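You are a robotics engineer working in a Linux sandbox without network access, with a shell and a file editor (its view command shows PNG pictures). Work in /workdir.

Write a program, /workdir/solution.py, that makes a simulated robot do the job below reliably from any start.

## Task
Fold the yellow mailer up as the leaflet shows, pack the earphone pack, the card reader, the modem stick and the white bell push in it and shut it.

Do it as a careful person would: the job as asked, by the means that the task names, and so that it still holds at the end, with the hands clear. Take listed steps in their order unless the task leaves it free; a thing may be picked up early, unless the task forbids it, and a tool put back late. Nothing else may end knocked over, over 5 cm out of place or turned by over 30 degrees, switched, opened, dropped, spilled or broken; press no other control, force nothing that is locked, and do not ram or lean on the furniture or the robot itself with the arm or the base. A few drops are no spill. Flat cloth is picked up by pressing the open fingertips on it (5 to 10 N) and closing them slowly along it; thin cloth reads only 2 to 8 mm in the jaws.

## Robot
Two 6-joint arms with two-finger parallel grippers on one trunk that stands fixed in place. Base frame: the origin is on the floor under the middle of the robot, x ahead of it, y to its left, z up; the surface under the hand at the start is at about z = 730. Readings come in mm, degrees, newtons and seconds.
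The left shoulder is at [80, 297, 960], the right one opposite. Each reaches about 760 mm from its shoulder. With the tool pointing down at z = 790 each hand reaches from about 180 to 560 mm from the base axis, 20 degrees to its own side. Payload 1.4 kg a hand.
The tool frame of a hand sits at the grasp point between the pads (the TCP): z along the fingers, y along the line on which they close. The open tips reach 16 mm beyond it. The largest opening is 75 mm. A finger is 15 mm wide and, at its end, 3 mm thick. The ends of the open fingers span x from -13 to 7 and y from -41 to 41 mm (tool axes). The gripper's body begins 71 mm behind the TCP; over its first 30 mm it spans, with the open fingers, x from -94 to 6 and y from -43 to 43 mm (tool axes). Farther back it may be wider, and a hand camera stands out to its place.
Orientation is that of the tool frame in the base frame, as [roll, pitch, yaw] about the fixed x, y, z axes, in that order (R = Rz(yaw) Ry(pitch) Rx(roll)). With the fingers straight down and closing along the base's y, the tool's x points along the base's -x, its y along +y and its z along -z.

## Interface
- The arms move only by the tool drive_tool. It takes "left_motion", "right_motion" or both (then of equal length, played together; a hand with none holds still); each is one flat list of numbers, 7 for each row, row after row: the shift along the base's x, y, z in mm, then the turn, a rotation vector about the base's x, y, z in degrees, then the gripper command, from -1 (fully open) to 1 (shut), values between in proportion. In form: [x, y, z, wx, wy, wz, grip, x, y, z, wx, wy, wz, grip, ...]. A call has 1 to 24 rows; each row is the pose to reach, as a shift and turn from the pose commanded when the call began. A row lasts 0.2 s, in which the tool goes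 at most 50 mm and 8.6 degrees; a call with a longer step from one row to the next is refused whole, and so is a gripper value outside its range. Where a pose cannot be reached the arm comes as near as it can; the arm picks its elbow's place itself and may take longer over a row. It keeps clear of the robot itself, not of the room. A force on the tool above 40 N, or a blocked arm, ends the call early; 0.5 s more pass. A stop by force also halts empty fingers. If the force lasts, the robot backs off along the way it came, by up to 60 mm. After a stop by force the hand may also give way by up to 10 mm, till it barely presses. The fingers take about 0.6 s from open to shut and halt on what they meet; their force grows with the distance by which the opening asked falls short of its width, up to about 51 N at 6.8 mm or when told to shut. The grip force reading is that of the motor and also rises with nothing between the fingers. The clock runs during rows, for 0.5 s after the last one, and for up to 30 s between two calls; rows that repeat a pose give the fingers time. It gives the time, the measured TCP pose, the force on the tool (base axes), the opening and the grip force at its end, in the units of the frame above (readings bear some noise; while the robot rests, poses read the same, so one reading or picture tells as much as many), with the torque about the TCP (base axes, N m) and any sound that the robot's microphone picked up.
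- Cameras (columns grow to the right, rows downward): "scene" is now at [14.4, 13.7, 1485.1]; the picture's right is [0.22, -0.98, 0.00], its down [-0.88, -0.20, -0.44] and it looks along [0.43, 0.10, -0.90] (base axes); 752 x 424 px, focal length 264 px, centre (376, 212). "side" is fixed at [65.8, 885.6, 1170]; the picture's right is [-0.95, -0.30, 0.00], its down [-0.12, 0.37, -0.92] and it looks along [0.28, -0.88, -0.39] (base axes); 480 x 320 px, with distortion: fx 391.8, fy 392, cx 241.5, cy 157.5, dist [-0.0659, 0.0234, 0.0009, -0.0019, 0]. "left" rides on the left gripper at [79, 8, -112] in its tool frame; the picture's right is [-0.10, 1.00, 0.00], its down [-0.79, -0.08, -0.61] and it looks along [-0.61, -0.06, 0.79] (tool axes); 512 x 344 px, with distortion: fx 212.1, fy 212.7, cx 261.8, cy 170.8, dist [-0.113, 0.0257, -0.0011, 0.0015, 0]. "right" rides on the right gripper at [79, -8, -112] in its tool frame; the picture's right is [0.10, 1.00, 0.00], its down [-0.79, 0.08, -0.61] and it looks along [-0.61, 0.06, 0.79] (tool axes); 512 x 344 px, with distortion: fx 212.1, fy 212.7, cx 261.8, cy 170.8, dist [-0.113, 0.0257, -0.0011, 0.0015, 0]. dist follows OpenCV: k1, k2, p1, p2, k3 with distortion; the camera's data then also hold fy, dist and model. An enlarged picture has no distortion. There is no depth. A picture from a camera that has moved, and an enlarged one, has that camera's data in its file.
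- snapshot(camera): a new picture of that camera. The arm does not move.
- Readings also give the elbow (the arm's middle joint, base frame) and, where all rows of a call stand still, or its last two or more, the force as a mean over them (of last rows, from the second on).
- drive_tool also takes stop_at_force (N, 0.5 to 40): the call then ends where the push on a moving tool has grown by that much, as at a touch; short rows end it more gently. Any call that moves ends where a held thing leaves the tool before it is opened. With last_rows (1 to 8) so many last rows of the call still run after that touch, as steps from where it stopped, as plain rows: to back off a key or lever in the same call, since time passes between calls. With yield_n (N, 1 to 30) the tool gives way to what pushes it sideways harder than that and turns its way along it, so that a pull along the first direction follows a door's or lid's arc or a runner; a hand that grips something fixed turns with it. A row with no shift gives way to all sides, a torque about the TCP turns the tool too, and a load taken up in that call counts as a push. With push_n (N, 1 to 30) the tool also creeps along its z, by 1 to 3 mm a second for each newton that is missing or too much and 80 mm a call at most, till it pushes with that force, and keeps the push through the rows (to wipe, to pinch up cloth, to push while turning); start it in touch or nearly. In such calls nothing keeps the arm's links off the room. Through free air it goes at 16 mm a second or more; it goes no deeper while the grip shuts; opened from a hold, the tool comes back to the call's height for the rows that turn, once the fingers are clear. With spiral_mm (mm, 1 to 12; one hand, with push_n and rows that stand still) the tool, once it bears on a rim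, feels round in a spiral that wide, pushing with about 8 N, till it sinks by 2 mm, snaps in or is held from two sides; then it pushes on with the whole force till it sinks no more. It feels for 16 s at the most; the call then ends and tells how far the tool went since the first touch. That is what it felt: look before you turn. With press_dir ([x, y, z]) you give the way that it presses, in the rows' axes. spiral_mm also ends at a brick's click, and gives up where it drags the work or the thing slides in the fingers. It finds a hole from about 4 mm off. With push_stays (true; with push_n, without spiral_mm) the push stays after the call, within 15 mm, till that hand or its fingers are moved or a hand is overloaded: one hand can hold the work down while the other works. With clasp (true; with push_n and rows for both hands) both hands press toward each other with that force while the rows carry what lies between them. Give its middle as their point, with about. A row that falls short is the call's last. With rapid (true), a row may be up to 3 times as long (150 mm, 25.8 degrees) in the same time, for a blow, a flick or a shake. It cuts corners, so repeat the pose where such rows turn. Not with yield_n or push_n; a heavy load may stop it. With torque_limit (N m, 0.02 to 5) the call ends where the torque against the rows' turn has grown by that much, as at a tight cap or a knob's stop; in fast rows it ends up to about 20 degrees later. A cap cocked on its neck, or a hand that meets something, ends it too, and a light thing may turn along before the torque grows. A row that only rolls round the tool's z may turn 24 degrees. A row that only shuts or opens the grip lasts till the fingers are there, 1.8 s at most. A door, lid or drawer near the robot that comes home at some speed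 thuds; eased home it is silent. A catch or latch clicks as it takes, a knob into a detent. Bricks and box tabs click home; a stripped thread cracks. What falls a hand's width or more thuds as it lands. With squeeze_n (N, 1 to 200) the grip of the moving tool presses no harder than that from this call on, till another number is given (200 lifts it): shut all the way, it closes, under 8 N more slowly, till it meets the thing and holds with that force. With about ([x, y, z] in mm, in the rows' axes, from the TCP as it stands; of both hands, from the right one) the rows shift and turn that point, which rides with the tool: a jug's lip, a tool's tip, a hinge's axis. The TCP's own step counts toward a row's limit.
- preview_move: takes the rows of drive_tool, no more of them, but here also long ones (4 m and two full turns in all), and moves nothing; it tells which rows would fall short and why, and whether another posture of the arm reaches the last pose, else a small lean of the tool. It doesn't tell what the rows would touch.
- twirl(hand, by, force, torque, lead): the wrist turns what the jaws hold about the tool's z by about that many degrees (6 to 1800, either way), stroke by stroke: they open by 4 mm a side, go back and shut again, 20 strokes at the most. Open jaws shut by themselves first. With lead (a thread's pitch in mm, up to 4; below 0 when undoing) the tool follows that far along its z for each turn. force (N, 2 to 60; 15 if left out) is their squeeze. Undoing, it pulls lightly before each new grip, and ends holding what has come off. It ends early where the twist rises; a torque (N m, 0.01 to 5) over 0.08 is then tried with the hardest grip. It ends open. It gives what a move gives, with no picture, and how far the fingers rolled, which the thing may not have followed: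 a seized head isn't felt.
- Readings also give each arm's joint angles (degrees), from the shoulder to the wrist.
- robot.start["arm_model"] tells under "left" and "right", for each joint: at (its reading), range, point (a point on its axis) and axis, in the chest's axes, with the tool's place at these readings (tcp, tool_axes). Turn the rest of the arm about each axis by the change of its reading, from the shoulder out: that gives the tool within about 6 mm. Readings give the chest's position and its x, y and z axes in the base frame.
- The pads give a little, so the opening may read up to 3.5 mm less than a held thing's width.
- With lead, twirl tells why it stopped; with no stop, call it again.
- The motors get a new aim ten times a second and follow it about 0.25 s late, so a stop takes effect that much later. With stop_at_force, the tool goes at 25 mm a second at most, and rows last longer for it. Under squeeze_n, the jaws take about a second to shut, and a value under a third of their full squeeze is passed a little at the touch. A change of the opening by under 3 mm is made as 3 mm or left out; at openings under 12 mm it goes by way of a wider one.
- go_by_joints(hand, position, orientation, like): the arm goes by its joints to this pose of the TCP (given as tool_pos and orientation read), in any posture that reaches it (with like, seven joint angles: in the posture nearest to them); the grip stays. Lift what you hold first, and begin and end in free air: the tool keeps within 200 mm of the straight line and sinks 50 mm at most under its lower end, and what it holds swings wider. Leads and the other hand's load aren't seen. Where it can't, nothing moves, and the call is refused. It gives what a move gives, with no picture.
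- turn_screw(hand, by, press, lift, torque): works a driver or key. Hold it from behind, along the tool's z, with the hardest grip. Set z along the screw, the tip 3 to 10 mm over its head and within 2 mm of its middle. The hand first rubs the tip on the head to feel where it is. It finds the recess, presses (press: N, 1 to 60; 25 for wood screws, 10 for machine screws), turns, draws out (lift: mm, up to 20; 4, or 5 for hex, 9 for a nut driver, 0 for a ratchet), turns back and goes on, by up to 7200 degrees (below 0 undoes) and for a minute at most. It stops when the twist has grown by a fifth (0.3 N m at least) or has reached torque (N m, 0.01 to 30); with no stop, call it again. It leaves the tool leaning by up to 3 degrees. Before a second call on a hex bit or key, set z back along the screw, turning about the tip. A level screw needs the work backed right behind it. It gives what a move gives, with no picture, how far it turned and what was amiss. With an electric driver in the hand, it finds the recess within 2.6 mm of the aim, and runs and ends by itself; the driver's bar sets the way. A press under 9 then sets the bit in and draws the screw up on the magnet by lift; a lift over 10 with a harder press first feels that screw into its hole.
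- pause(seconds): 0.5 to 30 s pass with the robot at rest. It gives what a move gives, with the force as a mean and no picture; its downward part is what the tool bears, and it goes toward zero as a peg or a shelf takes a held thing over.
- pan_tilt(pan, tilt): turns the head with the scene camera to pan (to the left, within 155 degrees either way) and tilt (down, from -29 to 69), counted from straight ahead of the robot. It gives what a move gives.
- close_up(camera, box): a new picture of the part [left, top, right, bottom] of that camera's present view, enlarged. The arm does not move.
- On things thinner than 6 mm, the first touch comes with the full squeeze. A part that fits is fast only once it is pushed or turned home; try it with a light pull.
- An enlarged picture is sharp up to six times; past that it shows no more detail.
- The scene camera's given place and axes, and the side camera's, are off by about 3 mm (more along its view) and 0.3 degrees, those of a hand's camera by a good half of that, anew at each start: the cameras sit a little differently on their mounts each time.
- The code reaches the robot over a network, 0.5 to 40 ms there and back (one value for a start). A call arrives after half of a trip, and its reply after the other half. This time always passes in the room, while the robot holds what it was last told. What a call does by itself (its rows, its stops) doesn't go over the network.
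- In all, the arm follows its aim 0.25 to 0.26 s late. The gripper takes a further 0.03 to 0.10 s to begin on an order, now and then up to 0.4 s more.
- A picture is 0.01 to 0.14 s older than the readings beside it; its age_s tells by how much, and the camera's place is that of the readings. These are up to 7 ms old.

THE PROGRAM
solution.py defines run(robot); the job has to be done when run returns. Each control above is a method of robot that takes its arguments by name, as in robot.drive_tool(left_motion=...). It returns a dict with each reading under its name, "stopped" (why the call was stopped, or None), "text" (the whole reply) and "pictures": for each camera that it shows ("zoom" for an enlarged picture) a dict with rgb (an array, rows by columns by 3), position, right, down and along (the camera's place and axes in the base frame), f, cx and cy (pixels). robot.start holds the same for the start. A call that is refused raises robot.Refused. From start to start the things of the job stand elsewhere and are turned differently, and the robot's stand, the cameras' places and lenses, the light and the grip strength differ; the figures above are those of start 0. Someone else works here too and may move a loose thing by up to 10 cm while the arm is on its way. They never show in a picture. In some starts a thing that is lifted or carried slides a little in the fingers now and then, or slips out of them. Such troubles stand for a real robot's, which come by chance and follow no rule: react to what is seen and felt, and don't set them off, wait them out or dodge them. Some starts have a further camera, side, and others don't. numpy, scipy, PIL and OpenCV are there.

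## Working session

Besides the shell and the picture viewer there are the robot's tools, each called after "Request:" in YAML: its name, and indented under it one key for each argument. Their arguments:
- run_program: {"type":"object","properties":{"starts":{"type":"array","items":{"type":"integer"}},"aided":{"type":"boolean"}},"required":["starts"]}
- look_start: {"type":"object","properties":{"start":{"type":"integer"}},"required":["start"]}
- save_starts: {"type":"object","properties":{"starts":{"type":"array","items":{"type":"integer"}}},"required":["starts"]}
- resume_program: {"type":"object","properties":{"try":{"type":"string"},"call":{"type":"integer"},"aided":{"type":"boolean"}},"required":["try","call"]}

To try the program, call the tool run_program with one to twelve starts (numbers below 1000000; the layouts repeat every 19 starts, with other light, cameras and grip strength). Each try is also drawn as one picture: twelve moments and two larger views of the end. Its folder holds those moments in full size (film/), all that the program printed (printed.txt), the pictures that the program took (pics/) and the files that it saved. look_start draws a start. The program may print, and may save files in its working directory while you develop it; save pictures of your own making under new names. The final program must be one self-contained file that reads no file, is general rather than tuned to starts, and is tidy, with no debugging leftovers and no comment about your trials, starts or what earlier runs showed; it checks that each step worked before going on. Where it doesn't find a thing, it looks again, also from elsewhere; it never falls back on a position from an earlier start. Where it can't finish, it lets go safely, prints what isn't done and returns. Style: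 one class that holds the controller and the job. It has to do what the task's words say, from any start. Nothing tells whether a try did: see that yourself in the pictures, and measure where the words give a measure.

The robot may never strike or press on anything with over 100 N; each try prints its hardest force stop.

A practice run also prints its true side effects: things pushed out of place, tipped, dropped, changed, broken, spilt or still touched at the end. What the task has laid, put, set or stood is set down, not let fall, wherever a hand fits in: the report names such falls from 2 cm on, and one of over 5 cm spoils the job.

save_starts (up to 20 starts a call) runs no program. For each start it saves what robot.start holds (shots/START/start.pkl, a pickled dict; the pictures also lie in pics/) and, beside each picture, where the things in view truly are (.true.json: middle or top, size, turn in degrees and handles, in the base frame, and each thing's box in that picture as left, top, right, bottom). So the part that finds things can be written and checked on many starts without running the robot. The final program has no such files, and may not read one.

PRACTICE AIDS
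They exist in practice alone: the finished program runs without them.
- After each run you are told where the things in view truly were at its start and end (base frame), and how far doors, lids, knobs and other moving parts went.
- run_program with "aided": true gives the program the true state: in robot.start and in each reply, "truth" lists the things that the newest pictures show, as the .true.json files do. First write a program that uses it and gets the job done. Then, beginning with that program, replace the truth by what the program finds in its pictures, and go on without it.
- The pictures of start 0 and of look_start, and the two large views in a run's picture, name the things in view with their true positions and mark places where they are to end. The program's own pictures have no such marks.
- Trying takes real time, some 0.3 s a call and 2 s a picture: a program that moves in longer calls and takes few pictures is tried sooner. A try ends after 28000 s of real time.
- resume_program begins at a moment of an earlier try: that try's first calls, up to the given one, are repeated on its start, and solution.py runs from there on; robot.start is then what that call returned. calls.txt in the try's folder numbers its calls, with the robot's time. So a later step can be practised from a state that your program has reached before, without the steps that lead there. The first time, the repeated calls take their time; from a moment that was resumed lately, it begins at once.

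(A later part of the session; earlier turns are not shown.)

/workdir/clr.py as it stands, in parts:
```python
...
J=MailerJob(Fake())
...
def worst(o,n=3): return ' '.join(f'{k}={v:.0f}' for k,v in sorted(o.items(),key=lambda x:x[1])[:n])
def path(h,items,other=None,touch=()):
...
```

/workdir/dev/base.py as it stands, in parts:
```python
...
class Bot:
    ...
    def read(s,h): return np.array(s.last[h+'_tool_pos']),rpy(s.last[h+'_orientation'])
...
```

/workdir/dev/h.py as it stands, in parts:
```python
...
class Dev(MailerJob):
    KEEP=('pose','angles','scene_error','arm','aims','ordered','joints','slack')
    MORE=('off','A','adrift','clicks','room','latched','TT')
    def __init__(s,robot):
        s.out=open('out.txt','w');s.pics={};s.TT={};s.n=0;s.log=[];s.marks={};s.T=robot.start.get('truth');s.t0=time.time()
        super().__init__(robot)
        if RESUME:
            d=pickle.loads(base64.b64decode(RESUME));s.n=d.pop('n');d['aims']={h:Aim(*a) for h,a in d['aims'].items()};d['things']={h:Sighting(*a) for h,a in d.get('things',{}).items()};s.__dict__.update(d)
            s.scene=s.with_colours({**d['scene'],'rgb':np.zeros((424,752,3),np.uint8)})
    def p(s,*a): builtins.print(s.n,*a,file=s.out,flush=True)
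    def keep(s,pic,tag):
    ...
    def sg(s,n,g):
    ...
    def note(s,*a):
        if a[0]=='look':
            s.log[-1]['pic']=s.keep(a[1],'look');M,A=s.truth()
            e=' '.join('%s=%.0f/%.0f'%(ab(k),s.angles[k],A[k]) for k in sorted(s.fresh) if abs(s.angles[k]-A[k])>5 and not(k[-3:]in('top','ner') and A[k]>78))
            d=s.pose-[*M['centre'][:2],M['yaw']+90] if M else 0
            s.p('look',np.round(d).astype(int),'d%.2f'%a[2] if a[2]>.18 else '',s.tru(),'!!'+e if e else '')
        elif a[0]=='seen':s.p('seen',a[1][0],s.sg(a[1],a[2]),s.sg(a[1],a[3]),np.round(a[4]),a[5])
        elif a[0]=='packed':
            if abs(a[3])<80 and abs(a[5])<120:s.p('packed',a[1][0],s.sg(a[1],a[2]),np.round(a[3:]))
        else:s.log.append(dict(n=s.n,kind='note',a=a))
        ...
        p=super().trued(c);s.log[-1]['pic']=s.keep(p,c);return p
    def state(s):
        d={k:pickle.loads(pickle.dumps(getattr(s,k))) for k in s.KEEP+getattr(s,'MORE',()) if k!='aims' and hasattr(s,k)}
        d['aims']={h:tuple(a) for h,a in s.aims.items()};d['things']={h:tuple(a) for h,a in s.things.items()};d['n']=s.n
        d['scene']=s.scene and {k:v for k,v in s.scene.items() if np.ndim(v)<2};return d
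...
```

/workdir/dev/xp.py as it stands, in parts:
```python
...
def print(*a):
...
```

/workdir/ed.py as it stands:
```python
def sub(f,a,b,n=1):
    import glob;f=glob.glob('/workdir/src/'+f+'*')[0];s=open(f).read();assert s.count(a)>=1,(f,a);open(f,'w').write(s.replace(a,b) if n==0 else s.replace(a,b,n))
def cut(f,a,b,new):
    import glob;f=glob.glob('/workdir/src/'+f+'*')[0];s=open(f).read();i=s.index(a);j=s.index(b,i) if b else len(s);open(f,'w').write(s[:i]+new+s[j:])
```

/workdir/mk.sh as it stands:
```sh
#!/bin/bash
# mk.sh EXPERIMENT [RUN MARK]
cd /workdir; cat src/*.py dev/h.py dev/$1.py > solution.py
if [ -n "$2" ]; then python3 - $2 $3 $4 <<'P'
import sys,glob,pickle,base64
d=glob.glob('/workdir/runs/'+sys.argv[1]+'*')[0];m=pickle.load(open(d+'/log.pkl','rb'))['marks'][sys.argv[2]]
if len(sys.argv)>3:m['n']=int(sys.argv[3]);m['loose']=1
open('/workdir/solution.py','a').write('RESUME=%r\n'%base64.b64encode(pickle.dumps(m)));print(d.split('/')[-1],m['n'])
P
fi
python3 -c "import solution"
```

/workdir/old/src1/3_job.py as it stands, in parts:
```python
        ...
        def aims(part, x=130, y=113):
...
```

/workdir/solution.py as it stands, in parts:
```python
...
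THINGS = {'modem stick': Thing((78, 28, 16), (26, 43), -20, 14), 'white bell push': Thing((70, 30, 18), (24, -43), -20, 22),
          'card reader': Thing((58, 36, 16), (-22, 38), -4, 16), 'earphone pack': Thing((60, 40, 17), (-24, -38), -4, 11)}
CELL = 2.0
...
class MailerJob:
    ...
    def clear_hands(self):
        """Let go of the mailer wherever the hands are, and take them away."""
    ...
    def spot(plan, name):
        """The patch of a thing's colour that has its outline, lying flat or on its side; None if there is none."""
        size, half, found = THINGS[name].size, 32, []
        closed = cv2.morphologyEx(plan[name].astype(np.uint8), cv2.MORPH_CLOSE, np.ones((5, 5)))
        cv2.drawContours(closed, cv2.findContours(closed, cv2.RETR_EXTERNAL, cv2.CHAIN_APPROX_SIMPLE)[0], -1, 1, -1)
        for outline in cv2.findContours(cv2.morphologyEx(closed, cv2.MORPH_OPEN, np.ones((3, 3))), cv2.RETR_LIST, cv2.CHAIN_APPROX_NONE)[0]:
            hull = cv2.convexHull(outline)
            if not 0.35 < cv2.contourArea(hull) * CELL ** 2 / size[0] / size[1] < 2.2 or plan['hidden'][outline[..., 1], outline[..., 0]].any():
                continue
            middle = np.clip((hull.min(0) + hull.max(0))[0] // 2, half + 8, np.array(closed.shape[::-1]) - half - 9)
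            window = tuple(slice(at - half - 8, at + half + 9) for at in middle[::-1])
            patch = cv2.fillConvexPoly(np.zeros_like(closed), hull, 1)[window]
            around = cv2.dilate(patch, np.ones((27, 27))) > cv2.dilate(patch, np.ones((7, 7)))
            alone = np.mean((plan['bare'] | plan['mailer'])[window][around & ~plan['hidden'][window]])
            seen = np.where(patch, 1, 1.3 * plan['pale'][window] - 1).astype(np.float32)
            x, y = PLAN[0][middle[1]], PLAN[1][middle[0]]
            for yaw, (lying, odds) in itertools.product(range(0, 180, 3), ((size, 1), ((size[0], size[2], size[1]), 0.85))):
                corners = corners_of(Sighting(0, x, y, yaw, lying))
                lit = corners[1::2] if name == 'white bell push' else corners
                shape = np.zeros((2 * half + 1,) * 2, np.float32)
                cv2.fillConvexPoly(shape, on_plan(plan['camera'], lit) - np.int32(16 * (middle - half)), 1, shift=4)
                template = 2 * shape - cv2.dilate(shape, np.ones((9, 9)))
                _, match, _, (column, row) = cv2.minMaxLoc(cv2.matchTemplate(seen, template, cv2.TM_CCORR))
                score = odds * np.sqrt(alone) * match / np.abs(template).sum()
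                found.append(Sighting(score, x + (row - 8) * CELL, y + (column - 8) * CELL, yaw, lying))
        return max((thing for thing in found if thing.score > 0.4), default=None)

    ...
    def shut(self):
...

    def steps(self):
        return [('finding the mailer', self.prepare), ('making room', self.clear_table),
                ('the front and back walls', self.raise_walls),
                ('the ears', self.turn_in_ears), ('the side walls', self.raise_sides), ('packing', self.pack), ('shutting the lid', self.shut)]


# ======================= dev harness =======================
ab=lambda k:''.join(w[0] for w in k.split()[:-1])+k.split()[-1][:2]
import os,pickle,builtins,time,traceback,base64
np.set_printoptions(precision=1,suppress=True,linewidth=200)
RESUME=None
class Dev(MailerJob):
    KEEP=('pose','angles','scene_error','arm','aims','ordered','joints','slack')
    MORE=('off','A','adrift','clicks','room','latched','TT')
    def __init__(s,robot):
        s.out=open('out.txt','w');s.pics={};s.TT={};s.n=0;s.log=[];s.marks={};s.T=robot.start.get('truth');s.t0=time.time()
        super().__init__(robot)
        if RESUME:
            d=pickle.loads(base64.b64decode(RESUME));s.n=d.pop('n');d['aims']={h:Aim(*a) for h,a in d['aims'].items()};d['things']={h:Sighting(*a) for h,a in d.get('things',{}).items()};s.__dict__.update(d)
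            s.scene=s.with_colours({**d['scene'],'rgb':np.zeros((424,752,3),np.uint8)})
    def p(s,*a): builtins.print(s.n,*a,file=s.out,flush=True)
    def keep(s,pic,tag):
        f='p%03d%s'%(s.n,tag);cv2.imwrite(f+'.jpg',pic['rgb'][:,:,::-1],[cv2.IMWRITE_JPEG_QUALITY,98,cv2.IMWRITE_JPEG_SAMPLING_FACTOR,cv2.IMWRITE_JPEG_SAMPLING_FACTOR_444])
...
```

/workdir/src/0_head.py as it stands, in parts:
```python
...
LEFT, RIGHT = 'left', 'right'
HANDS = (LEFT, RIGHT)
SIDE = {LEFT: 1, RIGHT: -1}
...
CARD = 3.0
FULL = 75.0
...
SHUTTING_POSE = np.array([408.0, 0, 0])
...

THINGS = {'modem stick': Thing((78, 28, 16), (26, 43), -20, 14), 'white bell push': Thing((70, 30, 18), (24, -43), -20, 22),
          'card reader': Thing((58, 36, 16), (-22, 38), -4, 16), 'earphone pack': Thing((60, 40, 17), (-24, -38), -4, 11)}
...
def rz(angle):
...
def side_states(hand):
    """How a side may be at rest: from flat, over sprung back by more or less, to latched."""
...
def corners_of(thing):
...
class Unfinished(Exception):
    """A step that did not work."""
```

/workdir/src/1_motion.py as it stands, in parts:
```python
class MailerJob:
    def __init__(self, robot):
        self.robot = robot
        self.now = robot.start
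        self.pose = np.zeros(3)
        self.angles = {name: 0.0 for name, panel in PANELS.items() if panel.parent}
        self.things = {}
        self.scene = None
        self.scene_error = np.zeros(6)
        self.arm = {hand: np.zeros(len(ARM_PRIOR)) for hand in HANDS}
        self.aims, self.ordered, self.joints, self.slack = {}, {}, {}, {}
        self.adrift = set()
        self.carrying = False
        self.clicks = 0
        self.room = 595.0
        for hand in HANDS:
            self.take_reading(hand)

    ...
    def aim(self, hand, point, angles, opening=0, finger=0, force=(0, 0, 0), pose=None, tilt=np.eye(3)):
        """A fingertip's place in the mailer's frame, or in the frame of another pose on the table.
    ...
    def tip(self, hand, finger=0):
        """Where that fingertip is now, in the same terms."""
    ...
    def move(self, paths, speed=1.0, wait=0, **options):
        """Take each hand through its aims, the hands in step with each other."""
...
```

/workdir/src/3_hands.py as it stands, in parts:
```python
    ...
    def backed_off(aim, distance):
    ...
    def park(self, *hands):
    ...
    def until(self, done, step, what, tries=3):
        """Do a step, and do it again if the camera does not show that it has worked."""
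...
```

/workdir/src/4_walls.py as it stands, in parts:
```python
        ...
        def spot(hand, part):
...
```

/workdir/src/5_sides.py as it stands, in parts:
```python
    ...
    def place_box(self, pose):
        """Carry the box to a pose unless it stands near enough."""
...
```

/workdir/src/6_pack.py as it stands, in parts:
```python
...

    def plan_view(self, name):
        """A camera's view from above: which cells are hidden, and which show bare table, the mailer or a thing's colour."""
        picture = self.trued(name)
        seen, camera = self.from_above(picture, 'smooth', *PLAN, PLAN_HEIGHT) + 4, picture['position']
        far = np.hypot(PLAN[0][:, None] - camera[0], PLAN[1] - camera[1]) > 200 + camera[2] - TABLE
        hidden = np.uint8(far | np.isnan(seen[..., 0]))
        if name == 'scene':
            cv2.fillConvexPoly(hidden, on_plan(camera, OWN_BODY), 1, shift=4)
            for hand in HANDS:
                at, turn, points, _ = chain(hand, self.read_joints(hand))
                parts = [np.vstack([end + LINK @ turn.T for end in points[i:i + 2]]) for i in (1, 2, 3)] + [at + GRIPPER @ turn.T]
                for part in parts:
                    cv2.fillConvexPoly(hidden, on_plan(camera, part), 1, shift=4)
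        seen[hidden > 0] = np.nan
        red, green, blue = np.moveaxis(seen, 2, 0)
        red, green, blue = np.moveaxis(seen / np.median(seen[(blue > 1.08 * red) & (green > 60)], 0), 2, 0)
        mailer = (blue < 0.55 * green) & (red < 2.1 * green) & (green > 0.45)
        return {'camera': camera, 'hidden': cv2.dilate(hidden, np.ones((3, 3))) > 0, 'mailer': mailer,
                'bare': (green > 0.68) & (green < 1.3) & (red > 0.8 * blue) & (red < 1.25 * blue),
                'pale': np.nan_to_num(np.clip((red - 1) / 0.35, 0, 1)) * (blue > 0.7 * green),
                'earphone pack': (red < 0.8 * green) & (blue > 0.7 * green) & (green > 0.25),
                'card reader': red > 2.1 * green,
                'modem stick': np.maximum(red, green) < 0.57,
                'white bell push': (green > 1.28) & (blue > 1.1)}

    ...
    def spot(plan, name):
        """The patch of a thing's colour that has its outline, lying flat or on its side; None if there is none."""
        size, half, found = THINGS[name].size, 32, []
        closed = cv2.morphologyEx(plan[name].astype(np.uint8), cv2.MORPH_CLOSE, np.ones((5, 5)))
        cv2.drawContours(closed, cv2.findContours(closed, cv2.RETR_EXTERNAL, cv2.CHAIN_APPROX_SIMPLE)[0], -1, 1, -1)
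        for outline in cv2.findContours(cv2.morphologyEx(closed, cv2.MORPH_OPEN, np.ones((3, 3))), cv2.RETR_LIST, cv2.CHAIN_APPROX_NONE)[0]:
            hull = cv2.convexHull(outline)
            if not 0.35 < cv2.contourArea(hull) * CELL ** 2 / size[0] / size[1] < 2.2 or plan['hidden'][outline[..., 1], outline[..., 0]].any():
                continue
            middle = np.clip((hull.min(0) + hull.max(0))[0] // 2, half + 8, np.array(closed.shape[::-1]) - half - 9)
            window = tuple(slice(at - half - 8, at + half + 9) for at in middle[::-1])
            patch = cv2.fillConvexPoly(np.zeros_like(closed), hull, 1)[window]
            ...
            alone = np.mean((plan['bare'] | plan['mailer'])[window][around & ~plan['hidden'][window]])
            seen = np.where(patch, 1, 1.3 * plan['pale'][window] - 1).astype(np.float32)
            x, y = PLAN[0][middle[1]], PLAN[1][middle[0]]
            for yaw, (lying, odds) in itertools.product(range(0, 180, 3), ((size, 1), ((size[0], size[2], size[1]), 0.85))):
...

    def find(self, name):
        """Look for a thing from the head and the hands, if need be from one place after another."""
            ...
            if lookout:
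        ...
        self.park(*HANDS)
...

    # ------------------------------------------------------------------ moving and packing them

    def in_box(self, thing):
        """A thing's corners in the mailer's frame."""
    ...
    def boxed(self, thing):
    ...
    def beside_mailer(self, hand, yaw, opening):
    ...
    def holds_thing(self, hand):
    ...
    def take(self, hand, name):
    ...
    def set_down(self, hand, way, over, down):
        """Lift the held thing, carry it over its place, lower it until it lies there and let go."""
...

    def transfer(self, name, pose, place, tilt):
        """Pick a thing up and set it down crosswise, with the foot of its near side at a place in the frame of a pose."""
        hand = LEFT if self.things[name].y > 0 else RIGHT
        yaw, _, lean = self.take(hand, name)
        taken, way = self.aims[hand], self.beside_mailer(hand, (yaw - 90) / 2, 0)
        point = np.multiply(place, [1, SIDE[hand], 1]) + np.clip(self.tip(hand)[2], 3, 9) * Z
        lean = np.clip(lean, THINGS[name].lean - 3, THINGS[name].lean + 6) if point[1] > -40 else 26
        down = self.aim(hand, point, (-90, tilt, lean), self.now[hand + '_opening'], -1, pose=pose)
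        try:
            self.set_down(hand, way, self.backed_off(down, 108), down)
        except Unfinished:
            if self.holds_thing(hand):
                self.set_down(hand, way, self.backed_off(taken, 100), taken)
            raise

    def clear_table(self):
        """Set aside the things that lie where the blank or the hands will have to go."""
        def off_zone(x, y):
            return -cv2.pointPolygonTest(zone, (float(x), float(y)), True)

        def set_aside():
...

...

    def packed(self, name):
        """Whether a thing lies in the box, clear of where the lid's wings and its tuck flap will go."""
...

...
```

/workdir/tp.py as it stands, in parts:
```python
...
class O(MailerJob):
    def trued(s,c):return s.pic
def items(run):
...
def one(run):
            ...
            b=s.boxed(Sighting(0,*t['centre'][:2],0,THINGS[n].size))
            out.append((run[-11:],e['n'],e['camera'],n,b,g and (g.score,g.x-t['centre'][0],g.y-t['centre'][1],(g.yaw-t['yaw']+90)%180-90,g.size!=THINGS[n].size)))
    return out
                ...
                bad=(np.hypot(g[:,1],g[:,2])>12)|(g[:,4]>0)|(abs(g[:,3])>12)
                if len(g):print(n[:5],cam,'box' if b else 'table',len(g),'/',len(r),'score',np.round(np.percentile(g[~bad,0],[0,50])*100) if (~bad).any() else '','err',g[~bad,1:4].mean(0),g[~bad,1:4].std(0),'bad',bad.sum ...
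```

```bash
cd /workdir && python3 - <<'E'
from ed import *
sub('6',"""    def plan_view(self, name):
        \"\"\"A camera's view from above: which cells are hidden, and which show bare table, the mailer or a thing's colour.\"\"\"
        picture = self.trued(name)
""","""    def plan_view(self, name, around=None):
        \"\"\"A camera's view from above: which cells are hidden, and which show bare table, the mailer or a thing's colour.\"\"\"
        picture = self.enlarged(corners_of(around._replace(yaw=0, size=(260, 400, 0)))) if around else self.trued(name)
""")
sub('6',"(red < 0.8 * green) & (blue > 0.7 * green) & (green > 0.25)","(red < 0.82 * green) & (blue > 0.55 * green) & (green > 0.25)")
sub('6',"""            seen = np.where(patch, 1, 1.3 * plan['pale'][window] - 1).astype(np.float32)
""","""            seen = np.float32(np.maximum(1 - 0.7 * cv2.distanceTransform(1 - patch, cv2.DIST_L2, 5), 1.3 * plan['pale'][window] - 1))
""")
cut('6',"    def find(self","    # ------------------------------------------------------------------ moving and",'''    def sightings(self, plan):
        """The things that a view shows. What lies within a better sighting is only a mark on that thing."""
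        seen = {name: thing for name in THINGS if (thing := self.spot(plan, name))}
        return {name: thing for name, thing in seen.items()
                if not any(other.score > thing.score + 0.1 and np.hypot(other.x - thing.x, other.y - thing.y) < 34 for other in seen.values())}

    def find(self, name):
        """Look for a thing where it was last, then all over the table from the head and, place after place, from the hands.

        Only a thing that was put into the box may be out of sight.
        """
        last = self.things.get(name)
        for lookout in (None, ((300, 430, 150), (-90, 0, -20)), ((540, 400, 170), (-90, 0, -20)), ((310, 230, 170), (-60, 0, 0))):
            if lookout:
                self.move({hand: self.aim(hand, *lookout, FULL, pose=np.zeros(3)) for hand in HANDS}, speed=2, wait=1)
            for view in [('scene', last)] * bool(last and not lookout) + [('scene',), (LEFT,), (RIGHT,)]:
                seen = self.sightings(self.plan_view(*view))
                self.things.update(seen)
                if name in seen:
                    if lookout:
                        self.park(*HANDS)
                    return seen[name]
        self.park(*HANDS)
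        if name not in self.laid_in:
            raise Unfinished(f'the {name} was not found')
        return last

''')
cut('6',"    def transfer(self","    def clear_table",'''    def transfer(self, name, pose, place, tilt):
        """Pick a thing up and set it down crosswise, with the foot of its near side at a place in the frame of a pose."""
        hand = LEFT if self.things[name].y > 0 else RIGHT
        yaw, _, lean = self.take(hand, name)
        taken, way = self.aims[hand], self.beside_mailer(hand, (yaw - 90) / 2, 0)
        point = np.multiply(place, [1, SIDE[hand], 1]) + np.clip(self.tip(hand)[2], 3, 9) * Z
        lean = np.clip(lean, THINGS[name].lean - 3, THINGS[name].lean + 6) if point[1] > -30 else THINGS[name].lean
        down = self.aim(hand, point, (-90, tilt, lean), self.now[hand + '_opening'], -1, pose=pose)
        try:
            self.set_down(hand, way, self.backed_off(down, 108), down)
        except Unfinished:
            for _ in range(2):
                if self.holds_thing(hand):
                    with contextlib.suppress(Unfinished):
                        self.set_down(hand, way, self.backed_off(taken, 100), taken)
            raise
        x, y, _ = down.point + rz(pose[2]) @ X * self.things[name].size[1] / 2
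        self.things[name] = self.things[name]._replace(x=x, y=y, yaw=pose[2] + 90)

''')
cut('6',"    def packed(self",None,'''    def pack_thing(self, name):
        def step():
            self.place_box(SHUTTING_POSE)
            self.transfer(name, self.pose, (*thing.place, CARD), thing.tilt - max(self.angles['lid'], 4))
            self.laid_in.add(name)

        def packed():
            if not self.boxed(self.find(name)):
                self.laid_in.discard(name)
            self.note('packed', name)
            return name in self.laid_in

        thing = THINGS[name]
        try:
            self.until(packed, step, f'packing the {name}', 5)
        except Unfinished:
            if not self.boxed(self.find(name)):
                raise
            self.laid_in.add(name)

    def pack(self):
        """Pack the things one by one, and see at the end that each is still in."""
        for name in 2 * list(THINGS):
            self.pack_thing(name)

''')
sub('1',"        self.things = {}\n","        self.things = {}\n        self.laid_in = set()\n")
sub('0',"(24, -43), -20, 22)","(24, -42), -21, 20)")
sub('0',"(26, 43), -20, 14)","(26, 43), -21, 14)")
s=open('dev/h.py').read()
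s=s.replace("""            if abs(a[3])<80 and abs(a[5])<120:s.p('packed',a[1][0],s.sg(a[1],a[2]),np.round(a[3:]))""","""            g=s.things[a[1]];c=s.in_box(g)
            if s.boxed(g) and len(s.laid_in)<4 or a[1][0]=='e' and s.boxed(g):s.p('packed',a[1][0],s.sg(a[1],g),np.round([c[:,0].min(),c[:,0].max(),c[:,1].min(),c[:,1].max()]))""")
s=s.replace("""    def state(s):""","""    def plan_view(s,c,around=None):
        s.close=around;r=super().plan_view(c,around);s.close=None;return r
    def enlarged(s,pts):
        p=super().enlarged(pts)
        if getattr(s,'close',0):s.log[-1]['pic']=s.keep(p,'close')
        return p
    def state(s):""").replace("'latched','TT')","'laid_in','TT')")
open('dev/h.py','w').write(s)
E
sed -i 's/round(x\[5\]\[0\],2)/int(100*x[5][0]),int(x[5][3])/; s/run\[-11:\]/run[14:].replace("_start",".")/' tp.py
OMP_NUM_THREADS=1 python3 -W ignore tp.py 067; cat > /tmp/c2.py <<'E'
import sys;sys.path.insert(0,'/workdir')
from clr import *
J.pose=SHUTTING_POSE.copy()
for lid in(0,3,6):
  A=side_states(LEFT)[-1]|side_states(RIGHT)[-1]|dict(lid=lid)
  for n,h in(('white bell push',LEFT),('card reader',RIGHT)):
    t=THINGS[n];R=[]
    for lean in(12,16,20,23,26):
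      a=J.aim(h,(t.place[0],t.place[1]*SIDE[h],8),(-90,t.tilt-max(lid,4),lean),t.size[1]+10,-1);a=a._replace(point=a.point-[2,0,0])
      R.append('%d: '%lean+worst(path(h,[(J.backed_off(a,d),A) for d in(0,15,30,50,70,90,108)],touch=('base',)),1))
    print(lid,n[:4],' | '.join(R))
E
python3 /tmp/c2.py
```

```text
modem scene table 73 / 73 score [62. 70.] err [-2.1 -1.1 -2.4] [3.4 4.  1.7] bad 0 []
modem scene box 42 / 42 score [53. 59.] err [ 3.6 -2.   1. ] [1.8 1.8 2.4] bad 0 []
modem hand table 8 / 22 score [59. 69.] err [ 0.4  0.1 -1.4] [4.6 5.2 2.6] bad 0 []
modem hand box 4 / 50 score  err [nan nan nan] [nan nan nan] bad 4 [('067.6', 466, 46, -4), ('067.6', 512, 42, -1)]
white scene table 65 / 79 score [70. 80.] err [-2.6 -2.7 -0.1] [2.1 1.5 0.9] bad 0 []
white scene box 27 / 36 score [61. 79.] err [ 0.6 -0.5 -0.6] [2.2 1.4 1.2] bad 0 []
white hand table 12 / 25 score [57. 80.] err [-1.8  0.  -1.2] [3.4 3.8 3.1] bad 0 []
white hand box 3 / 47 score [66. 66.] err [ 0.  -0.3 -1.3] [0.8 0.9 0.9] bad 0 []
card  scene table 67 / 88 score [67. 78.] err [-0.  -2.   0.4] [2.3 1.6 1.8] bad 0 []
card  scene box 27 / 27 score [67. 72.] err [ 4.1 -1.  -2.6] [1.4 1.1 2.2] bad 0 []
card  hand table 9 / 36 score [61. 71.] err [-1.1 -1.6 -0.3] [2.4 2.5 2.1] bad 0 []
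card  hand box 5 / 36 score [65. 65.] err [ 4.  5. -3.] [0. 0. 0.] bad 4 [('067.6', 466, 47, -64), ('067.6', 512, 46, -61)]
earph scene table 94 / 94 score [62. 66.] err [ 0.1 -2.5  0.4] [2.7 2.3 3.2] bad 0 []
earph scene box 6 / 21 score [52. 53.] err [ 2.  -3.2 -1.8] [1.5 1.8 1.6] bad 1 [('067.6', 511, 44, -5)]
earph hand table 18 / 39 score [61. 73.] err [-0.6 -1.8 -1.2] [3.9 1.6 1.2] bad 5 [('067.0', 362, 40, -49), ('067.11', 43, 48, -4)]
earph hand box 4 / 33 score [52. 52.] err [ 5.  -9.  10.5] [0.  1.  0.5] bad 2 [('067.6', 546, 48, 16), ('067.6', 592, 47, 14)]
0 whit 12: tip/back=-1 | 16: tip/back=-1 | 20: tip/back=-1 | 23: tip/back=-1 | 26: tip/back=-1
0 card 12: root/front=3 | 16: root/front=1 | 20: root/front=2 | 23: root/front=2 | 26: cam/right top=1
3 whit 12: tip/back=-1 | 16: tip/back=-1 | 20: tip/back=-1 | 23: tip/back=-1 | 26: tip/back=-1
3 card 12: root/front=3 | 16: root/front=1 | 20: root/front=2 | 23: root/front=2 | 26: cam/right top=1
6 whit 12: tip/back=-1 | 16: root/right inner=-1 | 20: tip/back=-1 | 23: tip/back=-1 | 26: tip/back=-1
6 card 12: root/front=1 | 16: root/front=0 | 20: root/front=1 | 23: root/front=1 | 26: root/front=0
```

```bash
cd /workdir && python3 - <<'E'
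from ed import *
sub('6',"thing.score > 0.4)","thing.score > 0.49)")
sub('0',"(-22, 38), -4, 16)","(-22, 38), -5, 13)")
sub('0',"(-24, -38), -4, 11)","(-24, -38), -5, 11)")
cut('8',"    def steps(self):",None,'''    def steps(self):
        return [('finding the mailer', self.prepare), ('making room', self.clear_table),
                ('the front and back walls', self.raise_walls), ('the ears', self.turn_in_ears),
                ('the side walls', self.raise_sides), ('packing', self.pack), ('shutting the lid', self.shut)]

    def run(self):
        steps = self.steps()
        try:
            while steps:
                steps[0][1]()
                del steps[0]
        except Unfinished as trouble:
            with contextlib.suppress(Unfinished):
                self.clear_hands()
            print(f'Stopped: {trouble}. Not done: {", ".join(name for name, _ in steps)}.')
        else:
            print('The mailer is folded, packed and shut.')


def run(robot):
    MailerJob(robot).run()
''')
E
cat > final.sh <<'E'
#!/bin/bash
# builds the clean solution.py
cd /workdir; cat src/*.py | grep -vE '^\s*self\.(st|note|mark)\(' > solution.py; python3 -c "import solution"; wc -l solution.py
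E
chmod +x final.sh; ./final.sh; ./mk.sh s1
```

```text
1513 solution.py
```

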